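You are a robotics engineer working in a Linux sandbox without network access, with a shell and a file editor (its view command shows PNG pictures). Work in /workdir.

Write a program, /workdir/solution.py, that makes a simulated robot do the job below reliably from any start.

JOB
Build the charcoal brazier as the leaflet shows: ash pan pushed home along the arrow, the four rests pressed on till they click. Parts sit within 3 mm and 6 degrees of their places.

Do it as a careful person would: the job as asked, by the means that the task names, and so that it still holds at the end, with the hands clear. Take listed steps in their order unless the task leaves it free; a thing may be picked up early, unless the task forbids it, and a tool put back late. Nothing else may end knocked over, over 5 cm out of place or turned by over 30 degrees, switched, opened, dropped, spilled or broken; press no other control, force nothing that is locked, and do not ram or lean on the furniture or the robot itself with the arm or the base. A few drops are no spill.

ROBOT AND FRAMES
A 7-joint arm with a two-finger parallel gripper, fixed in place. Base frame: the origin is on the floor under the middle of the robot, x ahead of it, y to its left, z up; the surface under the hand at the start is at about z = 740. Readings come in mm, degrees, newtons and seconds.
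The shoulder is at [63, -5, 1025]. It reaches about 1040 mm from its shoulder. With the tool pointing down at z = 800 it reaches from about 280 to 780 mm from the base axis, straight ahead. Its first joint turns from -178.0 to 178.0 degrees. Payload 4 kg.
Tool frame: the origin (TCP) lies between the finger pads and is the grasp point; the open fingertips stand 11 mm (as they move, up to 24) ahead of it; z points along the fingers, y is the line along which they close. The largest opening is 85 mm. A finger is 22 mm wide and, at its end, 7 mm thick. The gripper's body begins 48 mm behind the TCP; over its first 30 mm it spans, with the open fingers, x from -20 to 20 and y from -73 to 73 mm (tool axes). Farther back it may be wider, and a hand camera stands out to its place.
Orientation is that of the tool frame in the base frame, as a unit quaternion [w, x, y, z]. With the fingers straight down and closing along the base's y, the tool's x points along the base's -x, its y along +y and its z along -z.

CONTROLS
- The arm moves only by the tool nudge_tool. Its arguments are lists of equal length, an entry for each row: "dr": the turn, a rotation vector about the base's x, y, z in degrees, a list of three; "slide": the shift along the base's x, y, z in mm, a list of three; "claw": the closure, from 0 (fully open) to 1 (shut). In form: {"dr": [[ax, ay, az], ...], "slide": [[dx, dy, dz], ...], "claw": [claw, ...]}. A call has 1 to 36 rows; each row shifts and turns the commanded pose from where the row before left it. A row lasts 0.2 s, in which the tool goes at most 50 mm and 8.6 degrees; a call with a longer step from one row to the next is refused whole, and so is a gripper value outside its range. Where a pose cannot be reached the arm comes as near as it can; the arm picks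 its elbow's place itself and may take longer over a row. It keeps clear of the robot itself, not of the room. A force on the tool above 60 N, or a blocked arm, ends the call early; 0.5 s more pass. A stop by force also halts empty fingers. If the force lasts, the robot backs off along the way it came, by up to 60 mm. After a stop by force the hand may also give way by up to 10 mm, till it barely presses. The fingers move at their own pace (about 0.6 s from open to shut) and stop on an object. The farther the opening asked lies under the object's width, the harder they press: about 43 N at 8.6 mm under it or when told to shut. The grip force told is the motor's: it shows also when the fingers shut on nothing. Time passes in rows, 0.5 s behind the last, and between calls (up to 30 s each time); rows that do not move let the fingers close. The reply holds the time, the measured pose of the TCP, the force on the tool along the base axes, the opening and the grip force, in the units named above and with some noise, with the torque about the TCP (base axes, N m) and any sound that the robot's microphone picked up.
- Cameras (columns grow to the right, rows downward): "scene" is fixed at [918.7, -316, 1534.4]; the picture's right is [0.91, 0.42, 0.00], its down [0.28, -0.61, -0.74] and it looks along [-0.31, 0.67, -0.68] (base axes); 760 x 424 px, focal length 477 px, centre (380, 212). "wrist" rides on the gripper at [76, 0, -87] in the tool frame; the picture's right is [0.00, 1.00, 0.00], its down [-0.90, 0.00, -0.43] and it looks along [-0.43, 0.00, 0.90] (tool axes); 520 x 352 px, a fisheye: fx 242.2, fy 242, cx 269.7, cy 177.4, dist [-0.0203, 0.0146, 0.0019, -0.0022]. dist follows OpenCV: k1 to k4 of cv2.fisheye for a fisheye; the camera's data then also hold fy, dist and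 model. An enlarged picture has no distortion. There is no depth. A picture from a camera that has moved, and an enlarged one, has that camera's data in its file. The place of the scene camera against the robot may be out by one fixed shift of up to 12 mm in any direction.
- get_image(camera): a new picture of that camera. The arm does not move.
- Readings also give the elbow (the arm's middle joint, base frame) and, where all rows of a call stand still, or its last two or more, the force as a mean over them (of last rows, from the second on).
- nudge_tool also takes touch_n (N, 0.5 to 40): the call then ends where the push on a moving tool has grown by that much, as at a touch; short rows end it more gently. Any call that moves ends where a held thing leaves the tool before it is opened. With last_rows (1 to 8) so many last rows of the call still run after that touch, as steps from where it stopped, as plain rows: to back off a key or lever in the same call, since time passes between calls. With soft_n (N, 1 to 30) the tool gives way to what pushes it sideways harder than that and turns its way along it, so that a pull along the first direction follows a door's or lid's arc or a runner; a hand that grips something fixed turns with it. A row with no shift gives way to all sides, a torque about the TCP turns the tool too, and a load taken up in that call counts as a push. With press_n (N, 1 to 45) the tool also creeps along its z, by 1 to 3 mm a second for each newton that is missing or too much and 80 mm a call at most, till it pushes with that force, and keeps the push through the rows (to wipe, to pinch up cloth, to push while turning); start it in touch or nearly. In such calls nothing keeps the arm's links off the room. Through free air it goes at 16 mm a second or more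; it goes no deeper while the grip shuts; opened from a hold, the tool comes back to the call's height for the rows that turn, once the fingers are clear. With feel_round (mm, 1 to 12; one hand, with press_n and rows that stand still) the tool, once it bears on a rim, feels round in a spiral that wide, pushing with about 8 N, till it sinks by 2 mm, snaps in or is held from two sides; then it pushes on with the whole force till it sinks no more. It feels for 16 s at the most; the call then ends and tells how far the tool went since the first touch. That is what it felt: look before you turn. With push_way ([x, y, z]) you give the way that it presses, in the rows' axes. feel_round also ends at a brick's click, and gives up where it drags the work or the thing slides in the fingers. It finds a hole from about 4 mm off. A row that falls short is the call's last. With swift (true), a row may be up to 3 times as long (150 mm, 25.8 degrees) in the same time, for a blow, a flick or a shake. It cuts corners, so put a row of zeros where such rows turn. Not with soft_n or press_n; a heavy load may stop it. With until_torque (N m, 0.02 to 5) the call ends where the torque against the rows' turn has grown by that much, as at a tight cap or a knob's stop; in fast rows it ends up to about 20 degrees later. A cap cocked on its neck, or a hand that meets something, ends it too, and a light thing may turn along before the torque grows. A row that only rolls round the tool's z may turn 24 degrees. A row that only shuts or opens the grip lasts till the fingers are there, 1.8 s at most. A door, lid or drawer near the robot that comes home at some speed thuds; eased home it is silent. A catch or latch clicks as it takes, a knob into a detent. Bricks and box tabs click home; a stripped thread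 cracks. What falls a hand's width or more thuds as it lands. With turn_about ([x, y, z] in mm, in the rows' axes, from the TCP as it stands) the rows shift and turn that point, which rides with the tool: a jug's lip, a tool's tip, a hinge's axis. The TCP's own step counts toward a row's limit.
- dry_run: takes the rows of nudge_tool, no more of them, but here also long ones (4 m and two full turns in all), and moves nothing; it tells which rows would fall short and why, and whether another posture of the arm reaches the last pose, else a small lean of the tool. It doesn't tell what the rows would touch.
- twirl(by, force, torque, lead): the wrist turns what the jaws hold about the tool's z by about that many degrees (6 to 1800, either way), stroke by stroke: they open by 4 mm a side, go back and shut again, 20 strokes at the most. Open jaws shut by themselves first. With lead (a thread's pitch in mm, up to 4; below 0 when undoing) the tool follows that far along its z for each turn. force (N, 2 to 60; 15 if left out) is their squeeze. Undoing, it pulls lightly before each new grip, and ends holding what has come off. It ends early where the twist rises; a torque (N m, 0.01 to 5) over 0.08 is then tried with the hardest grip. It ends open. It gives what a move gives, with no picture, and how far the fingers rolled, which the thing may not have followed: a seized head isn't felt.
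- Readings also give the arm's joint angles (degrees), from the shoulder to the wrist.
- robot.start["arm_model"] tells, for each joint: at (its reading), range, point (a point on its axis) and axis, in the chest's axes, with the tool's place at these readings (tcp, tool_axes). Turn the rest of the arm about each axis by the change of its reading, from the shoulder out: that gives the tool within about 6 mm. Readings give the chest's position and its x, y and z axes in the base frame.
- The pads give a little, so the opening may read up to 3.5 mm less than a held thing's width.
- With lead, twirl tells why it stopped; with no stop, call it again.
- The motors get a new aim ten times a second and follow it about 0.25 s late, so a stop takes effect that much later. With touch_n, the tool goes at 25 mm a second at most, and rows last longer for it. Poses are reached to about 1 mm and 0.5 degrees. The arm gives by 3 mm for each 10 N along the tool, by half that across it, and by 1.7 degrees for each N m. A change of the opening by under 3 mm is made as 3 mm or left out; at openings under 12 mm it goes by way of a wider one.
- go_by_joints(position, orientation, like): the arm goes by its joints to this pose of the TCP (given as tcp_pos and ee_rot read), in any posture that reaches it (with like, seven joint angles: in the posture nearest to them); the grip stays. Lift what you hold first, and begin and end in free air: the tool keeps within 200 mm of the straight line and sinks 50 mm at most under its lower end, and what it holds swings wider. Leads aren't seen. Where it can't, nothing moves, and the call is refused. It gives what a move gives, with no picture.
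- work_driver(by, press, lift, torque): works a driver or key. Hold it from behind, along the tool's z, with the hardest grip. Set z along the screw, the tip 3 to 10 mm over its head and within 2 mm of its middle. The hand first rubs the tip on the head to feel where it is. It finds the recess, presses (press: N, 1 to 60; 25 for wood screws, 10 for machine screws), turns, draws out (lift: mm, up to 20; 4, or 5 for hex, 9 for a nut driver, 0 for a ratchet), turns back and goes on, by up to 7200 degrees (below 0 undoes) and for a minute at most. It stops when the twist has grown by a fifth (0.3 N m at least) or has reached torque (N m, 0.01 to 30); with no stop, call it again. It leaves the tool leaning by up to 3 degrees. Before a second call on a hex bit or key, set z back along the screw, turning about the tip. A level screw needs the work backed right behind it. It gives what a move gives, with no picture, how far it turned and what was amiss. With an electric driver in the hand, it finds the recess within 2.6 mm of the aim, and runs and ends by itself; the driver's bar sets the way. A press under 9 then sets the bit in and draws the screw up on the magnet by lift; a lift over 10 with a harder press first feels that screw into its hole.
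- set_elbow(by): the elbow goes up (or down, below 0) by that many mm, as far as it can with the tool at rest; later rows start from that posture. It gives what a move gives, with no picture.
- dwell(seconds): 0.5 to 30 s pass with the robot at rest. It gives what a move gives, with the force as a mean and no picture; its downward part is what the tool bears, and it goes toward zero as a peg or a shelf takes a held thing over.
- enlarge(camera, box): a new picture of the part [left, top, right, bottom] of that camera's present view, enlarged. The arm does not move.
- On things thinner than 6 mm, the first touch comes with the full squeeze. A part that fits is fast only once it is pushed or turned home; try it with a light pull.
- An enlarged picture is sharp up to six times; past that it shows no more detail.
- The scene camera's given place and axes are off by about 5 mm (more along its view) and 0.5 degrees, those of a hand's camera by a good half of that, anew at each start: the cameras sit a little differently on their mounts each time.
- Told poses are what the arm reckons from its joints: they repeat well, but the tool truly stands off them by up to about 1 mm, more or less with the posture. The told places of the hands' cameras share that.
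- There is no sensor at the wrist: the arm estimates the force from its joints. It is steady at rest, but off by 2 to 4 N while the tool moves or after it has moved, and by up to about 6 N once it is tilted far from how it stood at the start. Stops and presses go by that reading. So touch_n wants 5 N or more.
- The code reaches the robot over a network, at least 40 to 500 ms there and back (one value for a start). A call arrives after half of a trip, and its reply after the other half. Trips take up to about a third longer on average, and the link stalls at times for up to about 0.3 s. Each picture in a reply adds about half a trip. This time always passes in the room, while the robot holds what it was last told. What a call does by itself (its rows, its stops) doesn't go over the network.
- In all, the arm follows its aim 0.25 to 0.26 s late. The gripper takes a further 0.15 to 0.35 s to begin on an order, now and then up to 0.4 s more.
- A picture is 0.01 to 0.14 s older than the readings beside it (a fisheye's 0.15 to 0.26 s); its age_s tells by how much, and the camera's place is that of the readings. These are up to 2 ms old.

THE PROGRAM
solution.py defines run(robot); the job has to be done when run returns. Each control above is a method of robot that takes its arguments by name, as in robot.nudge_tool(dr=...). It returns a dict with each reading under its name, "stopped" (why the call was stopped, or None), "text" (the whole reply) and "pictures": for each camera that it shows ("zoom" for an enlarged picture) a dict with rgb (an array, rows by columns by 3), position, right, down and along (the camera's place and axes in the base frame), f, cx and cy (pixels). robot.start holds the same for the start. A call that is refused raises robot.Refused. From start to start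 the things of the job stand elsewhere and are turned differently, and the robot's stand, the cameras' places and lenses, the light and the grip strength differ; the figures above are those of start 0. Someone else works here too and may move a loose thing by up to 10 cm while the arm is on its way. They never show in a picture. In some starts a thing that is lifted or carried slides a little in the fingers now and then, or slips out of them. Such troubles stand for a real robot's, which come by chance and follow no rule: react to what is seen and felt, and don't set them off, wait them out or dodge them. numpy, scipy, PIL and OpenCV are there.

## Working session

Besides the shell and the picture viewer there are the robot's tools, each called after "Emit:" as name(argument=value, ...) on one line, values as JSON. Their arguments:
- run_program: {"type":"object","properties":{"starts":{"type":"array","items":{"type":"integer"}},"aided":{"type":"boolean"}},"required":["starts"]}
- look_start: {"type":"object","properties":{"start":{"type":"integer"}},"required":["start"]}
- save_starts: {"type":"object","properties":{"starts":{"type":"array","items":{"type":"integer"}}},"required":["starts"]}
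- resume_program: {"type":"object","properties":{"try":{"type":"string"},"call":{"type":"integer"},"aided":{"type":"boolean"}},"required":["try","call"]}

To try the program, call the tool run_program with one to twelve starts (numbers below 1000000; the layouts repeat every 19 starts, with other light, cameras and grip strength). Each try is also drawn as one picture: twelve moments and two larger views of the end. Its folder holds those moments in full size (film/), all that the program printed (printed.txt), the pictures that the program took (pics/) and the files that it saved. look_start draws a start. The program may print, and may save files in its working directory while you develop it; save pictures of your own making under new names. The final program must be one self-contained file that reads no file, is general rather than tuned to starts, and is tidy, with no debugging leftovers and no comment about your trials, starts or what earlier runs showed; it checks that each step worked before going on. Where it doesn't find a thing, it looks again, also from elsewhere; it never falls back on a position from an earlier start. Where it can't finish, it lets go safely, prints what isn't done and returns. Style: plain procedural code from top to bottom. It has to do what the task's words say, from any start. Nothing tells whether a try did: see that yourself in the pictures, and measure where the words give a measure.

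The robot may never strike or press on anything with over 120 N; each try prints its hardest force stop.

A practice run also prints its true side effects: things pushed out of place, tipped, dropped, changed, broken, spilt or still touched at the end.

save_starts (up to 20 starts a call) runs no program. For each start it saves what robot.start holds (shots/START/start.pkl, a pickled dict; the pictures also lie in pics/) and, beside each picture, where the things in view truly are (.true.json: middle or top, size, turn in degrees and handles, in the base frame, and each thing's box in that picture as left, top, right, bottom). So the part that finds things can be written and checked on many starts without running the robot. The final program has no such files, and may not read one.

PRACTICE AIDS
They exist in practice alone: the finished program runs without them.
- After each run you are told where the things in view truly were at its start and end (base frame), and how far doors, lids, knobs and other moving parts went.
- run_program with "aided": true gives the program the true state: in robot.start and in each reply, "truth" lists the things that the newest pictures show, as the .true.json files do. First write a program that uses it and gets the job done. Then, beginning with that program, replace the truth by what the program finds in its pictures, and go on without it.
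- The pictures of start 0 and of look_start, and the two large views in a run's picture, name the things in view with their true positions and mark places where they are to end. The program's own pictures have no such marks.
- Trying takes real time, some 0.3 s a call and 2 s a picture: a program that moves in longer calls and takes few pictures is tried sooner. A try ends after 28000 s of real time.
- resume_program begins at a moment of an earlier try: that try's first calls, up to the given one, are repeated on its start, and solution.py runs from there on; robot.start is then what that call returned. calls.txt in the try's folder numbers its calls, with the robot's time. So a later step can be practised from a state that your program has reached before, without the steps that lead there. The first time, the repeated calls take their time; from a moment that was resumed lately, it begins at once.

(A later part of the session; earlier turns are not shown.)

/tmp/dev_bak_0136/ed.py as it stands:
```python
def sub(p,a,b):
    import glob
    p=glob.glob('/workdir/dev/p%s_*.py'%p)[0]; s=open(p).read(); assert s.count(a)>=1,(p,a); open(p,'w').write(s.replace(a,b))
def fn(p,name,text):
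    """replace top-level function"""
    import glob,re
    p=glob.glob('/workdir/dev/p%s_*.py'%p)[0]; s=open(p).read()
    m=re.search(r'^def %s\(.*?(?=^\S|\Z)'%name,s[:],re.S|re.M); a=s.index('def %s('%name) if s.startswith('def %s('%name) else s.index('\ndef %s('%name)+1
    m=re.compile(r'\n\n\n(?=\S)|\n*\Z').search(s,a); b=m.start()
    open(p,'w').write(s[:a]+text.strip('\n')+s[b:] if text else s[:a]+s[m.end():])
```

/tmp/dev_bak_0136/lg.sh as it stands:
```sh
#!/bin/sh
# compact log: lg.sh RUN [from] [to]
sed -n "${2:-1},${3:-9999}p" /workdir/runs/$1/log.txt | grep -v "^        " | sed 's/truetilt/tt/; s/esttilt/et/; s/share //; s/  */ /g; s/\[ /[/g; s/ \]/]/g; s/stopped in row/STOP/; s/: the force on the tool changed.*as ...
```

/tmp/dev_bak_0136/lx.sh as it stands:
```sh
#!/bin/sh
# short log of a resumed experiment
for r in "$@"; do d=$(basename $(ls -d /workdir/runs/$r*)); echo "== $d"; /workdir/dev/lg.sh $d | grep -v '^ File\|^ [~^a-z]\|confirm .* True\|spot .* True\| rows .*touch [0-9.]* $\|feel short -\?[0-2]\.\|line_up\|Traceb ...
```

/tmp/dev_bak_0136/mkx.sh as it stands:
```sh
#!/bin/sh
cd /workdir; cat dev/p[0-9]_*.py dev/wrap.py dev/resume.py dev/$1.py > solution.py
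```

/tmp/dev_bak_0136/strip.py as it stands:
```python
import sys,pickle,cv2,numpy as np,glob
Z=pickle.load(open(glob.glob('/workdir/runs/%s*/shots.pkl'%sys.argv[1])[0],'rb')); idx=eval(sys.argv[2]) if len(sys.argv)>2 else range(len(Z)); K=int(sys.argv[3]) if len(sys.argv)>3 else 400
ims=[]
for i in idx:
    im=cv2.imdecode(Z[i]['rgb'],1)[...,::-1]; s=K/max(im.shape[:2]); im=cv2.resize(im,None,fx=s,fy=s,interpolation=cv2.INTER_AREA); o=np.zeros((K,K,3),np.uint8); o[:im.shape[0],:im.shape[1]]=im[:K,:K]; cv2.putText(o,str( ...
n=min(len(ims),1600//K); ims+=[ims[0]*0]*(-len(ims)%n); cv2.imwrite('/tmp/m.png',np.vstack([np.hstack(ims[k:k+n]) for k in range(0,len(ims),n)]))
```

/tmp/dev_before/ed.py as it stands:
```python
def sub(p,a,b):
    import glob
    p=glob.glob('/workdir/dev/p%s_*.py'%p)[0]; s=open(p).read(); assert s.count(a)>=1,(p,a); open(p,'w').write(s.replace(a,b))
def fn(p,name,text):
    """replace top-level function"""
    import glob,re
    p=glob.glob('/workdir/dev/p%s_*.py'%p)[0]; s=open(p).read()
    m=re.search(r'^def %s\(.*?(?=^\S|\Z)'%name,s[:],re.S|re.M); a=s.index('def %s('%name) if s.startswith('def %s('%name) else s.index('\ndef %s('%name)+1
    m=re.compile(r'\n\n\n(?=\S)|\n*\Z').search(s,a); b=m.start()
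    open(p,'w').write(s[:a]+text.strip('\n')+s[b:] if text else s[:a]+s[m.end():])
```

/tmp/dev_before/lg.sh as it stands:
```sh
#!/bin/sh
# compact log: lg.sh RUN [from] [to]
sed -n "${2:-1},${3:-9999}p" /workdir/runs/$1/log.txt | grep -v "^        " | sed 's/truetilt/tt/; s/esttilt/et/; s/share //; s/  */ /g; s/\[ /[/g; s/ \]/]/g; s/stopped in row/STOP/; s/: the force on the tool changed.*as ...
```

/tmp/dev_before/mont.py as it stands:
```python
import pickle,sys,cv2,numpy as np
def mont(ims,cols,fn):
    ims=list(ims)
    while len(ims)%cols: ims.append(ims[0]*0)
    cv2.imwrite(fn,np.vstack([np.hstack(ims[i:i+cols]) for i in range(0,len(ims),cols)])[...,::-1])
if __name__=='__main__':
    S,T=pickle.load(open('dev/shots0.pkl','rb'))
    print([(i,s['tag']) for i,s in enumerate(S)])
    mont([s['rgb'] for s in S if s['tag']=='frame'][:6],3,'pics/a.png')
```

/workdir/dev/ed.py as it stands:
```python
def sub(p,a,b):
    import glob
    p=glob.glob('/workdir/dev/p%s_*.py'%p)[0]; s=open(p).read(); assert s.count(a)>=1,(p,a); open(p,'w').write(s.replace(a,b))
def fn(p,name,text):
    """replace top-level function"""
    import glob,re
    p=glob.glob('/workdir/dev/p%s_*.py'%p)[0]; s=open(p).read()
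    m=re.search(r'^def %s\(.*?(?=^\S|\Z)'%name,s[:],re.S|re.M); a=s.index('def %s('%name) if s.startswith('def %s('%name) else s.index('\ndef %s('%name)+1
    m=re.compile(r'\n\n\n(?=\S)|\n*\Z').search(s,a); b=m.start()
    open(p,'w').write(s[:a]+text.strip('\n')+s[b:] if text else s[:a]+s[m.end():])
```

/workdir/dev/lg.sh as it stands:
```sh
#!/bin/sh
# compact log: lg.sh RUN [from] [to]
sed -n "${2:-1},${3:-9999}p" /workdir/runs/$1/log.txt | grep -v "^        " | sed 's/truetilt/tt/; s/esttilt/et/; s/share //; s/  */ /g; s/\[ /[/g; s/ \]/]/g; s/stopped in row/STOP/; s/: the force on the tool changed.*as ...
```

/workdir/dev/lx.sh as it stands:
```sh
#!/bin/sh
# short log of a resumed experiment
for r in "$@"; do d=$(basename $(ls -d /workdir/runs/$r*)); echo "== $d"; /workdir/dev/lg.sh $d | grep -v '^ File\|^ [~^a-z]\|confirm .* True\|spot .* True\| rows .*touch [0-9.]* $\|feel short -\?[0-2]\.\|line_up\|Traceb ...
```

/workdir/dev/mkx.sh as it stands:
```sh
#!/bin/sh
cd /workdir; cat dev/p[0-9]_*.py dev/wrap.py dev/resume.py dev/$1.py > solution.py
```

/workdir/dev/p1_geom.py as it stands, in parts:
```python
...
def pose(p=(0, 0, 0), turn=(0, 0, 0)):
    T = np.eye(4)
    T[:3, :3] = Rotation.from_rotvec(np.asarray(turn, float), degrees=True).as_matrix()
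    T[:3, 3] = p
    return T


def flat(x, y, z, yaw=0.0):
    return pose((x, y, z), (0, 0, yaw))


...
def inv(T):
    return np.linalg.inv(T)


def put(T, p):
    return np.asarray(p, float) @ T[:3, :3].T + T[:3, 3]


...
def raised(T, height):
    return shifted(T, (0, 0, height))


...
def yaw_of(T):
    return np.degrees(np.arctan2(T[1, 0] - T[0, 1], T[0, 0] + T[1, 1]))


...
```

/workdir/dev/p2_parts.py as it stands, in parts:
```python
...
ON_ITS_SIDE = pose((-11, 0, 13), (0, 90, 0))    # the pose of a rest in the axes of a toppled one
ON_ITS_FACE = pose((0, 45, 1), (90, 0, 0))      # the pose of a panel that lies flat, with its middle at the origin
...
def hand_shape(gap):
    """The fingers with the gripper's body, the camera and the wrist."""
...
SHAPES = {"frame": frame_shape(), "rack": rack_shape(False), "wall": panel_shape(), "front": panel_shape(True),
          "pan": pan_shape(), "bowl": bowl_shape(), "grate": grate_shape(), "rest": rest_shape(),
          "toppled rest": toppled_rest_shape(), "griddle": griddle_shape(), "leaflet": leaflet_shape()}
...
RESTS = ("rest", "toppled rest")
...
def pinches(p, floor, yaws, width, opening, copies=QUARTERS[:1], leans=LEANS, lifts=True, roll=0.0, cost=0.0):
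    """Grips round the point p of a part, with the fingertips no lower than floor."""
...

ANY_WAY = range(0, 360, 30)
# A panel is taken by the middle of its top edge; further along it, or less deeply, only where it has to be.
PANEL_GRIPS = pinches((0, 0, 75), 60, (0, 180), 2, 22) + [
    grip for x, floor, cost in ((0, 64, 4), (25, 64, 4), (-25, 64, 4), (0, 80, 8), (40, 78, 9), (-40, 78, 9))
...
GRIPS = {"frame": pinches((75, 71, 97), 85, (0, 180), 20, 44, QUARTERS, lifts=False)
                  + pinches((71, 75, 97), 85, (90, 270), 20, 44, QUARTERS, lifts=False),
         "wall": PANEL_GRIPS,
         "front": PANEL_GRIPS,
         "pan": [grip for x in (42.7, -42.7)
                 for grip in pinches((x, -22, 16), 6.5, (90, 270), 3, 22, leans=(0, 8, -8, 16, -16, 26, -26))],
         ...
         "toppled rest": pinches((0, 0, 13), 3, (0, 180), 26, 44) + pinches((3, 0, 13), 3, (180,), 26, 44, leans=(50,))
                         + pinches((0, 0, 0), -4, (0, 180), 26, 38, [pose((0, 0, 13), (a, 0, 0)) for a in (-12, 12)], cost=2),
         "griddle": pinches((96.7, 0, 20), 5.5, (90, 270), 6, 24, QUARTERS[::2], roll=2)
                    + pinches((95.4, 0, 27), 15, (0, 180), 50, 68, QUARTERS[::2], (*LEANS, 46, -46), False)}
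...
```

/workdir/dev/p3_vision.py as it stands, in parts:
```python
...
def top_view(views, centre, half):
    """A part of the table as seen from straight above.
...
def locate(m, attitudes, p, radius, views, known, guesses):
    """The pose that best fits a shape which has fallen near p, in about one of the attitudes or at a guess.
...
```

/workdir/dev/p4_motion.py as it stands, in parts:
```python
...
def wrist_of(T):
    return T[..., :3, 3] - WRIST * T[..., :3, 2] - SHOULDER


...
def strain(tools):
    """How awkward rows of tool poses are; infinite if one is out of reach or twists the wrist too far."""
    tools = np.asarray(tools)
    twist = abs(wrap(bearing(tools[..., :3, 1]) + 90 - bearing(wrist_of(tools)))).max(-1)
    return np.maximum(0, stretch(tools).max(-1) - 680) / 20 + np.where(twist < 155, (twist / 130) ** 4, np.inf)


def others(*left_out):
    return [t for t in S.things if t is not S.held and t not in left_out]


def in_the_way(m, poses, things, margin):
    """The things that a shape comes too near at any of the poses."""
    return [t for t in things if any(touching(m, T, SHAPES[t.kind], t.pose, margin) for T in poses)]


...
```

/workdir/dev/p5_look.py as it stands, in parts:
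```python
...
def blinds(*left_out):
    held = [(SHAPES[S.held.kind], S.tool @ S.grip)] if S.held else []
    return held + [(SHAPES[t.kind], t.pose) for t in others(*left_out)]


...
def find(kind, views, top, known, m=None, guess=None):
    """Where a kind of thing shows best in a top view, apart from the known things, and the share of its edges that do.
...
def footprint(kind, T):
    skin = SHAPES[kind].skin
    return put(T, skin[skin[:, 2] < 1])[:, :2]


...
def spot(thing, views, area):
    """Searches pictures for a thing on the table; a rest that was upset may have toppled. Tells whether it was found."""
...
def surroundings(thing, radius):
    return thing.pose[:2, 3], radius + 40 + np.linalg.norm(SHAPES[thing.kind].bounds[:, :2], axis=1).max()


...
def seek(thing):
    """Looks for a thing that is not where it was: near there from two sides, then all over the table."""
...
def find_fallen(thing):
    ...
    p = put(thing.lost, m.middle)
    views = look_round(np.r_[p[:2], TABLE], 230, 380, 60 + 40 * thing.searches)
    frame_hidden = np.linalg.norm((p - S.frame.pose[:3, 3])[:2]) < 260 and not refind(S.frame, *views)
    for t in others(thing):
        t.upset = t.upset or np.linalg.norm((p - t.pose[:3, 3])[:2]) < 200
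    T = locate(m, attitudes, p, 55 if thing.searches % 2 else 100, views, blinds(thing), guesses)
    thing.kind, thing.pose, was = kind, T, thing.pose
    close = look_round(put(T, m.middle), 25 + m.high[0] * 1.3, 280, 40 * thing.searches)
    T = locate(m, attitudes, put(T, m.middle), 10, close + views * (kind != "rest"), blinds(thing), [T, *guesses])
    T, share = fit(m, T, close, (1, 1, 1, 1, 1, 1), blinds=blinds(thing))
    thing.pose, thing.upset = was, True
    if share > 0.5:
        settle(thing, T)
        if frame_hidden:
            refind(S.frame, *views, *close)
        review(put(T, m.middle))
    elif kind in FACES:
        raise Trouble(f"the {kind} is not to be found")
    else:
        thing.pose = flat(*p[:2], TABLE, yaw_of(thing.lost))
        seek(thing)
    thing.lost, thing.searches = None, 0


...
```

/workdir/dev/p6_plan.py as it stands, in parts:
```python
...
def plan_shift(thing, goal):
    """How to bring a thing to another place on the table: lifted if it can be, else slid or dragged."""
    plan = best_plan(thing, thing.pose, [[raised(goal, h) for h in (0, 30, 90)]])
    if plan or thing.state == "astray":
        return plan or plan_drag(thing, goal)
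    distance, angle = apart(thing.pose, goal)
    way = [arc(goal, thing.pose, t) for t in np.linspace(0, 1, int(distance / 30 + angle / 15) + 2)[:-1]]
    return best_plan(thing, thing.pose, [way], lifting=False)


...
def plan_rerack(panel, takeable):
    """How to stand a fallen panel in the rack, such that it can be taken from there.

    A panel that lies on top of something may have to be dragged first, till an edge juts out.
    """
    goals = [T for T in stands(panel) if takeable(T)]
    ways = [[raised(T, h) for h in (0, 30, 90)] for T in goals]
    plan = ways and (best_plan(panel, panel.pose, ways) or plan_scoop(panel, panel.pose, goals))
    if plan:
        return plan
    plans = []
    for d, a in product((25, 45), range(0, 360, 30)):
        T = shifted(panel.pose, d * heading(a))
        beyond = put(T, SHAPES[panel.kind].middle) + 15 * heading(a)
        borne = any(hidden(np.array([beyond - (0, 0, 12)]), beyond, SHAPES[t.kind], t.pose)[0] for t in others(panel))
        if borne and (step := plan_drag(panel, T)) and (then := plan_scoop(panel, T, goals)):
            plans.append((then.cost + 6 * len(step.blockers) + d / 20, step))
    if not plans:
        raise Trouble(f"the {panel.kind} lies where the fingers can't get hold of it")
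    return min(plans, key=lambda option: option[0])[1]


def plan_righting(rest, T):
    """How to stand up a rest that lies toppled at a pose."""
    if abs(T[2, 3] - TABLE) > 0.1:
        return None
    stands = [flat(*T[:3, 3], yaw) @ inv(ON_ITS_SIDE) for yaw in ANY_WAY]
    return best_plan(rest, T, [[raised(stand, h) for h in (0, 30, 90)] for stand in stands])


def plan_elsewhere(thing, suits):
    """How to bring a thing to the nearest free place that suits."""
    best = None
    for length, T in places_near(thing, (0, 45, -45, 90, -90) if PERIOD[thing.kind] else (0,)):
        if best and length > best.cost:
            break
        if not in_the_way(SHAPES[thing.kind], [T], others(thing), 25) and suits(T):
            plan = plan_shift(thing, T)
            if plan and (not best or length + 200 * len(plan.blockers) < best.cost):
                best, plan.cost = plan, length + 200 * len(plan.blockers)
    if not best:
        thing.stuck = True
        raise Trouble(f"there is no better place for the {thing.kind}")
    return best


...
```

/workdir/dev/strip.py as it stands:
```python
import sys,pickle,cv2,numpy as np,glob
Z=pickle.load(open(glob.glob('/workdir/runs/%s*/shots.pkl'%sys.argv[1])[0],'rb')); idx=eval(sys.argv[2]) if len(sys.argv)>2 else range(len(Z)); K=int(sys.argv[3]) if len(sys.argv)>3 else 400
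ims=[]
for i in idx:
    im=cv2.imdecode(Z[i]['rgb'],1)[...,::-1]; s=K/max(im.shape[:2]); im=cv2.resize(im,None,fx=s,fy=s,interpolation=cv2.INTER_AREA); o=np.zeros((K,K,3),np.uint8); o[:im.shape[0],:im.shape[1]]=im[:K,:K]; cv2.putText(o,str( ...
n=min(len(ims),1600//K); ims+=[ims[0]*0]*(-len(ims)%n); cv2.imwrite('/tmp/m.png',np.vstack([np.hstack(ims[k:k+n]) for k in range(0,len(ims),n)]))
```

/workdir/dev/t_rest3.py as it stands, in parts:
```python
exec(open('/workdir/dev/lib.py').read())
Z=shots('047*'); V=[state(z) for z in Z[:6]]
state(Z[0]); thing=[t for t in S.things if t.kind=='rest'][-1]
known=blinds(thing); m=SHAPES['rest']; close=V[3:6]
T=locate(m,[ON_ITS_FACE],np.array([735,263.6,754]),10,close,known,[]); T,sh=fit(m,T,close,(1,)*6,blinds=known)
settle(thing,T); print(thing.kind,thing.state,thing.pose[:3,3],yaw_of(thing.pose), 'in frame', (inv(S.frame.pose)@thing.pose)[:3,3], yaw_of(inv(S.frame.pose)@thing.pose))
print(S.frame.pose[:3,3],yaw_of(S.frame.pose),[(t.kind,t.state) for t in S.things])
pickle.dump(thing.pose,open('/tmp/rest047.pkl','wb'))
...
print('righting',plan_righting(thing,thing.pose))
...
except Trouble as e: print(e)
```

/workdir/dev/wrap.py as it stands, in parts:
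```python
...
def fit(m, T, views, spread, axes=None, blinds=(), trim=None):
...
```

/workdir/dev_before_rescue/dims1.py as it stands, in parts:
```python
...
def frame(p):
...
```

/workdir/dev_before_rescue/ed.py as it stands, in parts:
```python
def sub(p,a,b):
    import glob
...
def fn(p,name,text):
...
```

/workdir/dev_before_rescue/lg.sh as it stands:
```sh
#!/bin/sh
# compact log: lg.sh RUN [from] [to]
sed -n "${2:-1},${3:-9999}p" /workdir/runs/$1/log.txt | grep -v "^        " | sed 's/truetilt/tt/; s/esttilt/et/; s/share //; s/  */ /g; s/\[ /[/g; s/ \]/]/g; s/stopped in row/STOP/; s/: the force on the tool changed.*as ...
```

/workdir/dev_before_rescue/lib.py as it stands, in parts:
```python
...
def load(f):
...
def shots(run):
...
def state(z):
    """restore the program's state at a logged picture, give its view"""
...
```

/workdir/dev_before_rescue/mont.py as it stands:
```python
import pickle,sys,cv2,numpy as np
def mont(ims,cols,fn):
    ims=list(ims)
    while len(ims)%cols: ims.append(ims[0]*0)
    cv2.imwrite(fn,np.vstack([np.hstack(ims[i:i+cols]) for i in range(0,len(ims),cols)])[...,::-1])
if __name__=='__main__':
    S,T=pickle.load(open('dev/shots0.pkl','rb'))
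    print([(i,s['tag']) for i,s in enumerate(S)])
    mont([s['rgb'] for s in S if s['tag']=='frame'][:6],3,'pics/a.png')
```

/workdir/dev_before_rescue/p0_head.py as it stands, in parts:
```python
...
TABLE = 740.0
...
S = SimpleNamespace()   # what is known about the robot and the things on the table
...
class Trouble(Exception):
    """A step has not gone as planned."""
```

View /tmp/m.png

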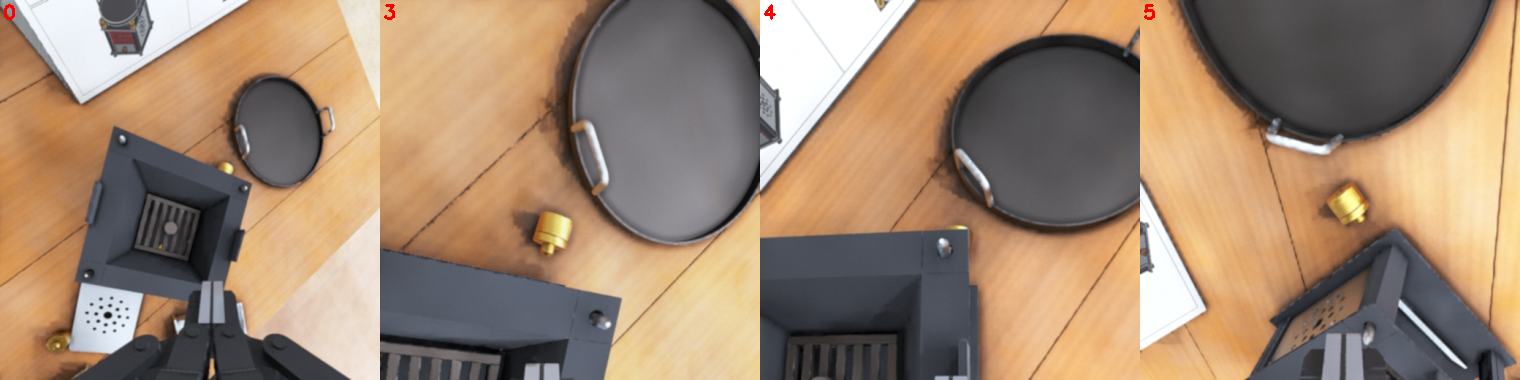

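```bash
cd /workdir && export OMP_NUM_THREADS=1 && cat > dev/t_rest4.py <<'EOF'
exec(open('/workdir/dev/lib.py').read())
Z=shots('047*'); state(Z[0]); thing=[t for t in S.things if t.kind=='rest'][-1]
thing.kind='toppled rest'; thing.pose=start=pickle.load(open('/tmp/rest047.pkl','rb'))
for g in GRIPS['toppled rest']:
    takes=np.array([raised(start @ flat(0, 0, h), up) for h, up in ((0, 0), (25, 0), (50, 0), (50, 40))]) @ g.pose
    print(g.pose[:3,2].round(2),g.pose[:3,0].round(2),'strain %.1f'%strain(takes),np.linalg.norm(wrist_of(takes),axis=1).round(),[t.kind for t in in_the_way(hand_shape(g.opening),takes,others(thing),3.5)])
EOF
python dev/t_rest4.py
```

```text
[ 0.  0. -1.] [1. 0. 0.] strain inf [725. 727. 730. 737.] ['frame', 'bowl']
[ 0.21  0.   -0.98] [0.98 0.   0.21] strain inf [779. 781. 784. 789.] ['frame']
[-0.21  0.   -0.98] [ 0.98  0.   -0.21] strain 1.5 [672. 675. 678. 684.] ['frame', 'bowl', 'wall']
[ 0.41  0.   -0.91] [0.91 0.   0.41] strain inf [833. 834. 836. 840.] []
[-0.41  0.   -0.91] [ 0.91  0.   -0.41] strain 1.2 [624. 625. 628. 634.] ['frame', 'bowl', 'wall']
[ 0.59  0.   -0.81] [0.81 0.   0.59] strain inf [884. 884. 885. 888.] ['griddle']
[-0.59  0.   -0.81] [ 0.81  0.   -0.59] strain 1.0 [582. 582. 584. 588.] ['frame', 'bowl', 'wall']
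[ 0.  0. -1.] [-1.  0.  0.] strain inf [725. 727. 730. 737.] ['bowl']
[-0.21  0.   -0.98] [-0.98  0.    0.21] strain 0.2 [672. 675. 678. 684.] ['frame', 'bowl', 'wall']
[ 0.21 -0.   -0.98] [-0.98  0.   -0.21] strain inf [779. 781. 784. 789.] []
[-0.41  0.   -0.91] [-0.91  0.    0.41] strain 0.0 [624. 625. 628. 634.] ['frame', 'bowl', 'wall']
[ 0.41 -0.   -0.91] [-0.91  0.   -0.41] strain inf [833. 834. 836. 840.] []
[-0.59  0.   -0.81] [-0.81  0.    0.59] strain 0.0 [582. 582. 584. 588.] ['frame', 'bowl', 'wall']
[ 0.59 -0.   -0.81] [-0.81  0.   -0.59] strain inf [884. 884. 885. 888.] ['griddle']
[-0.77  0.   -0.64] [-0.64  0.    0.77] strain 0.0 [546. 544. 543. 544.] ['frame', 'bowl', 'wall']
[ 0.   -0.21 -0.98] [1. 0. 0.] strain 2.5 [685. 688. 691. 698.] ['frame', 'bowl']
[ 0.21 -0.2  -0.96] [0.98 0.04 0.2 ] strain inf [744. 746. 749. 755.] []
[-0.21 -0.2  -0.96] [ 0.98 -0.04 -0.2 ] strain 1.5 [629. 632. 635. 642.] ['frame', 'bowl', 'wall']
[ 0.41 -0.19 -0.89] [0.91 0.08 0.4 ] strain inf [804. 805. 807. 811.] []
[-0.41 -0.19 -0.89] [ 0.91 -0.08 -0.4 ] strain 1.3 [579. 580. 583. 589.] ['frame', 'bowl', 'wall']
[ 0.59 -0.17 -0.79] [0.81 0.12 0.57] strain inf [861. 861. 862. 865.] []
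[-0.59 -0.17 -0.79] [ 0.81 -0.12 -0.57] strain 1.1 [538. 538. 539. 544.] ['frame', 'bowl', 'wall']
[ 0.   -0.21 -0.98] [-1.  0. -0.] strain 0.9 [685. 688. 691. 698.] ['bowl']
[-0.21 -0.2  -0.96] [-0.98  0.04  0.2 ] strain 0.0 [629. 632. 635. 642.] ['frame', 'bowl', 'wall']
[ 0.21 -0.2  -0.96] [-0.98 -0.04 -0.2 ] strain inf [744. 746. 749. 755.] []
[-0.41 -0.19 -0.89] [-0.91  0.08  0.4 ] strain 0.0 [579. 580. 583. 589.] ['frame', 'bowl', 'wall']
[ 0.41 -0.19 -0.89] [-0.91 -0.08 -0.4 ] strain inf [804. 805. 807. 811.] []
[-0.59 -0.17 -0.79] [-0.81  0.12  0.57] strain 0.0 [538. 538. 539. 544.] ['frame', 'bowl', 'wall']
[ 0.59 -0.17 -0.79] [-0.81 -0.12 -0.57] strain inf [861. 861. 862. 865.] []
[ 0.    0.21 -0.98] [1. 0. 0.] strain inf [768. 770. 773. 779.] ['bowl']
[ 0.21  0.2  -0.96] [ 0.98 -0.04  0.2 ] strain inf [820. 822. 824. 830.] []
[-0.21  0.2  -0.96] [ 0.98  0.04 -0.2 ] strain inf [717. 719. 722. 728.] ['frame', 'bowl', 'wall']
[ 0.41  0.19 -0.89] [ 0.91 -0.08  0.4 ] strain inf [870. 871. 873. 877.] []
[-0.41  0.19 -0.89] [ 0.91  0.08 -0.4 ] strain 1.0 [668. 669. 672. 677.] ['frame', 'bowl', 'wall']
[ 0.59  0.17 -0.79] [ 0.81 -0.12  0.57] strain inf [917. 917. 918. 921.] []
[-0.59  0.17 -0.79] [ 0.81  0.12 -0.57] strain 0.9 [623. 623. 625. 629.] ['frame', 'bowl', 'wall']
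[ 0.    0.21 -0.98] [-1.  0.  0.] strain inf [768. 770. 773. 779.] ['bowl']
[-0.21  0.2  -0.96] [-0.98 -0.04  0.2 ] strain inf [717. 719. 722. 728.] ['frame', 'bowl', 'wall']
[ 0.21  0.2  -0.96] [-0.98  0.04 -0.2 ] strain inf [820. 822. 824. 830.] []
[-0.41  0.19 -0.89] [-0.91 -0.08  0.4 ] strain 0.0 [668. 669. 672. 677.] ['frame', 'bowl', 'wall']
[ 0.41  0.19 -0.89] [-0.91  0.08 -0.4 ] strain inf [870. 871. 873. 877.] []
[-0.59  0.17 -0.79] [-0.81 -0.12  0.57] strain 0.0 [623. 623. 625. 629.] ['frame', 'bowl', 'wall']
[ 0.59  0.17 -0.79] [-0.81  0.12 -0.57] strain inf [917. 917. 918. 921.] []
```

```bash
cd /workdir && export OMP_NUM_THREADS=1 && python - <<'EOF'
exec(open('dev/ed.py').read())
sub(2,'''                         + pinches((0, 0, 0), -4, (0, 180), 26, 38, [pose((0, 0, 13), (a, 0, 0)) for a in (-12, 12)], cost=2),
''','''                         + pinches((0, 0, 0), -4, (0, 180), 26, 36, ROLLS, cost=2)
                         + pinches((4.5, 0, 13), 3, (90, 270), 31, 47, cost=2),
''')
sub(2,'''ANY_WAY = range(0, 360, 30)
''','''ANY_WAY = range(0, 360, 30)
ROLLS = [pose((0, 0, 13), (a, 0, 0)) for a in (-22, -12, 12, 22)]    # about the axis of a toppled rest
''')
EOF
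python dev/t_rest4.py | grep -v "strain inf" | grep "\[\]"; python dev/t_rest3.py | tail -2
cat > dev/t_rest5.py <<'EOF'
# how often can a toppled rest be recovered, at random places round the brazier
exec(open('/workdir/dev/lib.py').read())
rng=np.random.default_rng(1); res={}
for run in sys.argv[1:]:
    Z=shots(run); i=next(k for k,z in enumerate(Z) if z['held']=='rest'); out=[]
    for n in range(14):
        state(Z[i]); t=S.held; S.held=None
        S.table = ConvexHull(np.vstack([footprint(u.kind, u.pose) for u in (state(Z[9]) and S.things)])).equations
        state(Z[i]); t=S.held; S.held=None
        while True:
            a=rng.random(); p=(a*t.pose[:3,3]+(1-a)*S.frame.pose[:3,3])+rng.normal(size=3)*70
            T=flat(p[0],p[1],TABLE,rng.uniform(0,360))
            if not in_the_way(SHAPES['toppled rest'],[T],others(t),0): break
        t.kind,t.pose,t.upset='toppled rest',T,True; t0=time.time()
        try:
            plan=plan_righting(t,T); how='R'
            if not plan: plan=plan_elsewhere(t,lambda T: plan_righting(t,T)); how=plan.act.__name__[0]
            how+='*'*len(plan.blockers)
        except Trouble as e: how='X(%d,%d)'%tuple((inv(S.frame.pose)@T)[:2,3])
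        out.append(how+('' if time.time()-t0<10 else ':%ds'%(time.time()-t0)))
    print(run,' '.join(out),flush=True)
EOF
(python dev/t_rest5.py 044_start69 044_start70 044_start71 044_start72 > /tmp/a.txt &  python dev/t_rest5.py 044_start73 044_start74 044_start75 044_start76 > /tmp/b.txt; wait); cat /tmp/a.txt /tmp/b.txt
```

```text
righting None
there is no better place for the toppled rest
Still running in the background as job /tmp/bash_jobs.1000/a5feaf45150a (pid 10378).
```

```bash
cat /tmp/a.txt /tmp/b.txt
```

```text
044_start69 c:36s R c R R R c R R R X(35,-119):252s R c R
```

```bash
sleep 420; cat /tmp/a.txt /tmp/b.txt
```

```text
044_start69 c:36s R c R R R c R R R X(35,-119):252s R c R
044_start73 c:32s c c:20s R c c R c c R c:70s X(113,141):95s X(-214,-3):223s c:11s
```

```bash
cd /workdir && kill -- -$(cat /tmp/bash_jobs.1000/a5feaf45150a/pid); export OMP_NUM_THREADS=1 && python - <<'EOF'
exec(open('dev/ed.py').read())
sub(6,'''    if plan or thing.state == "astray":
''','''    if plan or thing.state == "astray" or thing.kind == "toppled rest":
''')
sub(6,'''            plan = plan_shift(thing, T)
            if plan and (not best or length + 200 * len(plan.blockers) < best.cost):
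                best, plan.cost = plan, length + 200 * len(plan.blockers)
    if not best:
        thing.stuck = True
''','''            plan = plan_shift(thing, T)
            if plan:
                plan.cost = length + 200 * len(plan.blockers) + 60 * (plan.act is drag)
                best = plan if not best or plan.cost < best.cost else best
    if not best:
        thing.stuck, thing.lost = True, thing.pose if thing.upset else None
''')
sub(6,'''    if not plans:
        raise Trouble(f"the {panel.kind} lies''','''    if not plans:
        panel.lost = panel.pose
        raise Trouble(f"the {panel.kind} lies''')
sub(5,'''    T = locate(m, attitudes, put(T, m.middle), 10, close + views * (kind != "rest"), blinds(thing), [T, *guesses])
''','''    if kind == "rest":
        guesses += [flat(*put(T, m.middle)[:2], TABLE, yaw) @ flat(-4.5, 0, 0) @ ON_ITS_SIDE for yaw in range(0, 360, 15)]
    T = locate(m, attitudes, put(T, m.middle), 10, close + views * (kind != "rest"), blinds(thing), [T, *guesses])
''')
EOF
cat > dev/t_rest6.py <<'EOF'
exec(open('/workdir/dev/lib.py').read())
Z=shots('047*'); V=[state(z) for z in Z[:6]]
state(Z[0]); thing=[t for t in S.things if t.kind=='rest'][-1]
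known=blinds(thing); m=SHAPES['rest']; close=V[3:6]
for d in ((0,0,0),(3,2,0),(-2,5,4),(6,-4,0)):
    p=np.array([735,263.6,754])+d; t=time.time()
    g=[flat(*p[:2], TABLE, yaw) @ flat(-4.5, 0, 0) @ ON_ITS_SIDE for yaw in range(0, 360, 15)]
    T=locate(m,[np.eye(4),ON_ITS_FACE],p,10,close,known,g); T,sh=fit(m,T,close,(1,)*6,blinds=known); print(put(T,m.middle),sh,time.time()-t)
EOF
python dev/t_rest6.py & timeout 500 python dev/t_rest3.py | tail -2; wait
```

```text
righting None
<function drag at 0x7f1d4f9c8ea0> []
[734.06 260.67 752.88] 0.28562670946121216 6.877105712890625
[734.2  263.95 754.98] 0.3107704818248749 7.913505554199219
[730.96 263.81 752.71] 0.6075692772865295 6.670301198959351
[733.87 263.62 755.45] 0.32606837153434753 9.319738864898682
```

```bash
cd /workdir && export OMP_NUM_THREADS=1 && cat > dev/t_rest6.py <<'EOF'
exec(open('/workdir/dev/lib.py').read())
Z=shots('047*'); V=[state(z) for z in Z[:7]]
for vs in (V[3:6],V[:3],V[6:7],V[3:4],V[5:6]):
  for d in ((0,0),(8,-6)):
    state(Z[0]); thing=[t for t in S.things if t.kind=='rest'][-1]; thing.upset=True
    thing.pose=flat(735+d[0],263.6+d[1],TABLE); t=time.time()
    top=top_view(vs,*surroundings(thing,30))
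    print([(k,np.round(s,2),T is not None and T[:2,3].round(1),T is not None and round(yaw_of(T))) for k in RESTS for T,s in [find(k,vs,top,others(thing),None,thing.pose)]],'%.1fs'%(time.time()-t))
EOF
python dev/t_rest6.py
```

```text
[('rest', np.float64(0.0), array([734.6, 262.1]), 0), ('toppled rest', np.float64(0.63), array([733.4, 263.1]), 164)] 2.0s
[('rest', np.float64(0.0), array([734.6, 262. ]), 0), ('toppled rest', np.float64(0.62), array([733.4, 263.1]), 164)] 2.0s
[('rest', np.float64(0.0), array([733.9, 263.1]), 0), ('toppled rest', np.float64(0.68), array([733.9, 263.9]), 162)] 2.0s
[('rest', np.float64(0.0), array([734.4, 262.3]), 0), ('toppled rest', np.float64(0.69), array([733.9, 263.9]), 162)] 2.0s
[('rest', np.float64(0.59), array([733.2, 265.1]), 0), ('toppled rest', np.float64(0.6), array([734. , 263.2]), -105)] 0.8s
[('rest', np.float64(0.6), array([733.1, 265.2]), 0), ('toppled rest', np.float64(0.6), array([734. , 263.2]), -105)] 0.8s
[('rest', np.float64(0.0), array([732.6, 260.9]), 0), ('toppled rest', np.float64(0.65), array([733.4, 263.2]), 164)] 0.8s
[('rest', np.float64(0.0), array([732.6, 260.9]), 0), ('toppled rest', np.float64(0.65), array([733.4, 263.2]), 164)] 0.8s
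[('rest', np.float64(0.0), array([734.1, 260.3]), 0), ('toppled rest', np.float64(0.0), array([734.3, 262.6]), -17)] 0.8s
[('rest', np.float64(0.0), array([734.2, 260.2]), 0), ('toppled rest', np.float64(0.48), array([733.1, 259.5]), 163)] 0.8s
```

```bash
cd /workdir && export OMP_NUM_THREADS=1 && python - <<'EOF'
exec(open('dev/ed.py').read())
sub(5,'''    if kind == "rest":
        guesses += [flat(*put(T, m.middle)[:2], TABLE, yaw) @ flat(-4.5, 0, 0) @ ON_ITS_SIDE for yaw in range(0, 360, 15)]
''','')
sub(5,'''        thing.pose = flat(*p[:2], TABLE, yaw_of(thing.lost))
        seek(thing)
''','''        thing.pose = flat(*p[:2], TABLE, yaw_of(thing.lost))
        if not spot(thing, views + close, surroundings(thing, 110)):
            seek(thing)
''')
EOF
dev/mkx.sh exp8; grep -n "" runs/029_start57/calls.txt | sed -n '195,199p;225,229p' | cut -c1-150
```

```text
195:195 331.4 s nudge_tool
196:196 333.3 s nudge_tool
197:197 334.4 s dwell
198:198 334.5 s enlarge
199:199 336.6 s nudge_tool
225:225 369.8 s nudge_tool
226:226 371.6 s nudge_tool
227:227 372.7 s dwell
228:228 372.8 s enlarge
229:229 375.1 s nudge_tool
```

Emit:
resume_program(try="029_start57", call=197, aided=true)

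```text
start 57: the program ran to its end; ended at 566 s after 109 calls; force stops 0; side effects: none; picture: runs/049_start57/film.png
truly, at the start (base frame, mm): brazier frame middle [604.0, 405.0, 803.0], turned -129.0 degrees; brazier front middle [236.0, 419.0, 793.0], turned -45.0 degrees; brazier wall middle [264.0, 448.0, 793.0], turned -45.0 degrees; brazier wall middle [295.0, 479.0, 793.0], turned -45.0 degrees; brazier wall middle [323.0, 507.0, 793.0], turned -45.0 degrees; ash pan middle [436.0, 265.0, 757.0], turned -163.0 degrees; fire bowl middle [486.0, 707.0, 775.0], turned 108.0 degrees; fire grate middle [675.0, 38.0, 756.0], turned 53.0 degrees; round griddle middle [761.0, 220.0, 760.0], turned -64.0 degrees; griddle rest middle [279.0, 682.0, 755.0], turned 168.0 degrees; griddle rest middle [228.0, 644.0, 755.0], turned -14.0 degrees; griddle rest middle [434.0, 497.0, 755.0], turned -117.0 degrees; griddle rest middle [558.0, 94.0, 755.0], turned 9.0 degrees
truly, at the end (base frame, mm): brazier frame middle [619.0, 356.0, 803.0], turned -99.0 degrees; brazier front middle [236.0, 419.0, 793.0], turned -45.0 degrees; brazier wall middle [693.0, 344.0, 803.0], turned -99.0 degrees; brazier wall middle [473.0, 434.0, 750.0], turned 172.0 degrees; brazier wall middle [324.0, 508.0, 793.0], turned -45.0 degrees; ash pan middle [436.0, 265.0, 757.0], turned -163.0 degrees; fire bowl middle [620.0, 356.0, 836.0], turned 80.0 degrees; fire grate middle [619.0, 356.0, 820.0], turned 81.0 degrees; round griddle middle [829.0, 153.0, 760.0], turned -65.0 degrees; griddle rest middle [279.0, 682.0, 755.0], turned 168.0 degrees; griddle rest middle [228.0, 644.0, 755.0], turned -14.0 degrees; griddle rest middle [434.0, 497.0, 755.0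], turned -118.0 degrees; griddle rest middle [681.0, 270.0, 868.0], turned 127.0 degrees; charcoal brazier leaflet middle [1002.0, 410.0, 873.0], turned -44.0 degrees
029_start57 rest 44 0.2449489742782807
DONE
```

Emit:
resume_program(try="029_start57", call=227, aided=true)

```text
start 57: the program ran to its end; ended at 1138 s after 261 calls; force stops 0; side effects: none; picture: runs/050_start57/film.png
truly, at the start (base frame, mm): brazier frame middle [604.0, 405.0, 803.0], turned -129.0 degrees; brazier front middle [236.0, 419.0, 793.0], turned -45.0 degrees; brazier wall middle [264.0, 448.0, 793.0], turned -45.0 degrees; brazier wall middle [295.0, 479.0, 793.0], turned -45.0 degrees; brazier wall middle [323.0, 507.0, 793.0], turned -45.0 degrees; ash pan middle [436.0, 265.0, 757.0], turned -163.0 degrees; fire bowl middle [486.0, 707.0, 775.0], turned 108.0 degrees; fire grate middle [675.0, 38.0, 756.0], turned 53.0 degrees; round griddle middle [761.0, 220.0, 760.0], turned -64.0 degrees; griddle rest middle [279.0, 682.0, 755.0], turned 168.0 degrees; griddle rest middle [228.0, 644.0, 755.0], turned -14.0 degrees; griddle rest middle [434.0, 497.0, 755.0], turned -117.0 degrees; griddle rest middle [558.0, 94.0, 755.0], turned 9.0 degrees
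truly, at the end (base frame, mm): brazier frame middle [619.0, 356.0, 803.0], turned -99.0 degrees; brazier front middle [236.0, 419.0, 793.0], turned -45.0 degrees; brazier wall middle [693.0, 344.0, 803.0], turned -99.0 degrees; brazier wall middle [473.0, 434.0, 750.0], turned 172.0 degrees; brazier wall middle [324.0, 508.0, 793.0], turned -45.0 degrees; ash pan middle [436.0, 265.0, 757.0], turned -163.0 degrees; fire bowl middle [620.0, 356.0, 836.0], turned 81.0 degrees; fire grate middle [620.0, 356.0, 820.0], turned 81.0 degrees; round griddle middle [829.0, 153.0, 760.0], turned -65.0 degrees; griddle rest middle [228.0, 644.0, 755.0], turned -14.0 degrees; griddle rest middle [434.0, 497.0, 755.0], turned -118.0 degrees; griddle rest middle [722.0, 260.0, 753.0], turned -111.0 degrees; charcoal brazier leaflet middle [1002.0, 410.0, 873.0], turned -44.0 degrees
029_start57 rest 51 0.2999999999999166
Trying again: the toppled rest has left the fingers
Trying again: there is no better place for the toppled rest
Trying again: there is no better place for the toppled rest
Trying again: there is no better place for the toppled rest
Trying again: there is no better place for the toppled rest
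Trying again: there is no better place for the toppled rest
Trying again: there is no better place for the toppled rest
Trying again: there is no better place for the toppled rest
Trying again: there is no better place for the toppled rest
Trying again: there is no better place for the toppled rest
FAILED there is no better place for the toppled rest
```

```bash
cd /workdir && N=40 dev/lx.sh 049 050
```

```text
== 049_start57
 336 install ======== rest #2
 336 find_fallen #2 pic0
 363 shift #20 toppled rest drag [-35.6 -68.4 -0.] blockers []
 396 #24 rows 11 tcp [731.3 256.7 789.4] F [0.8 1.7 -0.5] gap 0.0 touch 10 STOP 9 touch much a 
 399 feel short 25.9
 399 #25 rows 10 tcp [731.6 257.6 789.4] F [-4. 1.6 12.3] gap 0.0 touch None 
 401 #26 rows 12 tcp [697.2 192.1 766.1] F [0.9 5.5 8.7] gap 0.0 touch None 
 407 install ======== rest #27
 407 find_fallen #27 pic6
 440 shift #46 toppled rest carry 100mm 0deg blockers []
 477 grasp toppled rest True gap 26.0 lean 12 j1-az -1 j2 70 j7 -42 F 38
 480 gauge pic13 [0.8, 0.81] moved [0.4 0.6 1.6 -0.4 -0. -0.8] err [0.1 -0.7 -0.2] yaw -89.6 tt 90 et 0.5 TRUEoff [-0.2 0.2 1.6]
 480 set_down #58
 490 install ======== rest #64
 490 shift #64 toppled rest carry 17mm 117deg blockers []
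 509 grasp toppled rest True gap 26.0 lean 36 j1-az 6 j2 50 j7 34 F 38
 511 gauge pic15 [0.74, 0.74] moved [-0.1 0.4 1.1 0.3 -0.3 1.3] err [2. -0.6 -0.4] yaw -89.6 tt 89 et 0.7 TRUEoff [1. -0.2 -0.5]
 511 set_down #76
 526 install ======== rest #82
 546 grasp rest True gap 25.2 lean 12 j1-az -4 j2 53 j7 15 F 38
 548 gauge pic18 [0.72, 0.73] moved [0.1 0.5 0.6 -0.1 -0.4 0.] err [-0. -0.9 -1.9] yaw -0.0 tt 0 et 0.2 TRUEoff [0.8 -0.3 -1.2]
 555 gauge pic20 [0.77, 0.78] moved [0.4 0.5 0.1 -0.1 -0.9 -0.] err [0.2 -1.2 -1.7] yaw -0.0 tt 0 et 0.5 TRUEoff [0.8 -0.7 -1.5]
 555 find_pin pic20 0.72 off [-1.2 0.5]
 559 #107 rows 10 tcp [678.4 268.4 877.1] F [-12.3 -6.3 33.3] gap 24.8 touch None snap
 566 END
== 050_start57
 374 install ======== rest #2
 374 find_fallen #2 pic0
 406 shift #20 toppled rest carry 50mm 90deg blockers []
 448 grasp toppled rest True gap 25.7 lean 12 j1-az 0 j2 65 j7 -11 F 37
 451 gauge pic7 [0.69, 0.7] moved [-1.4 0.4 2.1 -0.2 0.1 -1.2] err [-0. -1.9 -0.5] yaw 90.8 tt 90 et 0.4 TRUEoff [0.1 -0.8 1.7]
 451 set_down #31
 453 #33 rows 14 tcp [533.4 540.1 926.5] F [0.1 1.9 0.2] gap 0.0 touch None STOP 14: the held thing left the tool; the command thud
 456 !! move #33 the toppled rest has left the fingers
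 457 install ======== rest #34
 457 find_fallen #34 pic8
 487 !! plan_elsewhere #52 there is no better place for the toppled rest
 487 install ======== rest #52
 487 find_fallen #52 pic14
 546 spot rest False pic19 0.37 err [2.8 7.3 0.8] yaw -0.0 tt 90 et 0.0
 546 seek #70
 556 spot rest False pic20 0.39 err [2.8 7.3 0.8] yaw -0.0 tt 90 et 0.0
 566 !! plan_elsewhere #76 there is no better place for the toppled rest
 566 install ======== rest #76
 566 find_fallen #76 pic22
 620 !! plan_elsewhere #94 there is no better place for the toppled rest
 620 install ======== rest #94
 620 find_fallen #94 pic28
 677 spot rest False pic33 0.53 err [4.4 1.4 0.8] yaw 0.0 tt 90 et 0.0
 677 seek #112
 686 shift #115 toppled rest drag [26.1 -47. -0.] blockers []
 720 feel short 3.3
 720 #120 rows 10 tcp [522.6 261.6 766.2] F [-3.8 -2. 12.4] gap 0.0 touch None 
 723 #121 rows 8 tcp [548.1 220.9 766.1] F [-7. 6.5 12.4] gap 0.0 touch None 
 728 install ======== rest #122
 728 find_fallen #122 pic35
 759 spot rest False pic40 0.35 err [-175.8 -40.5 0.8] yaw 0.0 tt 90 et 0.0
 759 seek #141
 769 shift #144 toppled rest drag [-53.6 -88.2 -0.] blockers []
 800 #148 rows 11 tcp [736.6 254.1 789.] F [0.2 0.3 0.3] gap 0.0 touch 10 STOP 9 touch much a 
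 802 feel short 25.5
 802 #149 rows 10 tcp [737.2 255.3 788.8] F [-1.3 1.5 11.3] gap 0.0 touch None 
 805 #150 rows 15 tcp [685.3 170.8 766.] F [3.3 6.4 14.] gap 0.0 touch None 
 811 install ======== rest #151
 811 find_fallen #151 pic42
 843 !! plan_elsewhere #170 there is no better place for the toppled rest
```

```bash
cd /workdir && dev/lg.sh 050_start57 | grep -v "rows\|feel\|recover\|install" | sed -n '14,50p' | cut -c1-150; python dev/strip.py 050_start57 "[8,11,12,13,17,18]" 300
```

```text
 487 find_fallen toppled rest loose err [4.3 5. 0.] yaw 6.7 tt 90 et 0.0
 487 !! plan_elsewhere #52 there is no better place for the toppled rest
 487 find_fallen #52 pic14
 526 confirm frame True pic16 [0.62] err [1.3 -0.6 -2.] yaw -0.1 tt 0 et 0.0
 546 spot rest False pic19 0.37 err [2.8 7.3 0.8] yaw -0.0 tt 90 et 0.0
 546 seek #70
 556 spot rest False pic20 0.39 err [2.8 7.3 0.8] yaw -0.0 tt 90 et 0.0
 566 spot toppled rest True pic21 0.57 err [4.6 3.7 -0.] yaw -7.1 tt 90 et 0.0
 566 find_fallen toppled rest loose err [4.6 3.7 -0.] yaw -7.1 tt 90 et 0.0
 566 !! plan_elsewhere #76 there is no better place for the toppled rest
 566 find_fallen #76 pic22
 604 confirm frame True pic24 [0.61] err [1.8 -0.8 -2.] yaw -0.2 tt 0 et 0.0
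 620 spot toppled rest True pic27 0.65 err [1.9 0.2 0.] yaw -90.8 tt 90 et 0.0
 620 find_fallen toppled rest loose err [1.9 0.2 0.] yaw -90.8 tt 90 et 0.0
 620 !! plan_elsewhere #94 there is no better place for the toppled rest
 620 find_fallen #94 pic28
 658 confirm frame True pic30 [0.59] err [1.4 -0.6 -2.] yaw -0.2 tt 0 et 0.0
 677 spot rest False pic33 0.53 err [4.4 1.4 0.8] yaw 0.0 tt 90 et 0.0
 677 seek #112
 686 spot toppled rest True pic34 0.44 err [-203.2 4.1 0.] yaw 78.0 tt 90 et 0.0
 686 find_fallen toppled rest loose err [-203.2 4.1 0.] yaw 78.0 tt 90 et 0.0
 686 shift #115 toppled rest drag [26.1 -47. -0.] blockers []
 728 find_fallen #122 pic35
 740 confirm frame True pic37 [0.57] err [0.2 0.2 -2.] yaw -0.1 tt 0 et 0.0
 759 spot rest False pic40 0.35 err [-175.8 -40.5 0.8] yaw 0.0 tt 90 et 0.0
 759 seek #141
 769 spot toppled rest True pic41 [0.47, 0.5, 0.0] err [5.6 -2.2 0.] yaw -3.9 tt 90 et 0.0
 769 find_fallen toppled rest loose err [5.6 -2.2 0.] yaw -3.9 tt 90 et 0.0
 769 shift #144 toppled rest drag [-53.6 -88.2 -0.] blockers []
 811 find_fallen #151 pic42
 823 confirm frame True pic44 [0.53] err [-0.6 -0.7 -2.] yaw 0.0 tt 0 et 0.0
 843 spot toppled rest True pic47 0.63 err [0.8 -0.9 0.] yaw -90.8 tt 90 et 0.0
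 843 find_fallen toppled rest loose err [0.8 -0.9 0.] yaw -90.8 tt 90 et 0.0
 843 !! plan_elsewhere #170 there is no better place for the toppled rest
 875 find_fallen #171 pic48
 884 confirm frame True pic50 [0.54] err [0.1 -0.9 -2.] yaw -0.0 tt 0 et 0.0
 905 spot toppled rest True pic53 0.65 err [1.1 -0.6 -0.] yaw -90.2 tt 90 et 0.0
```

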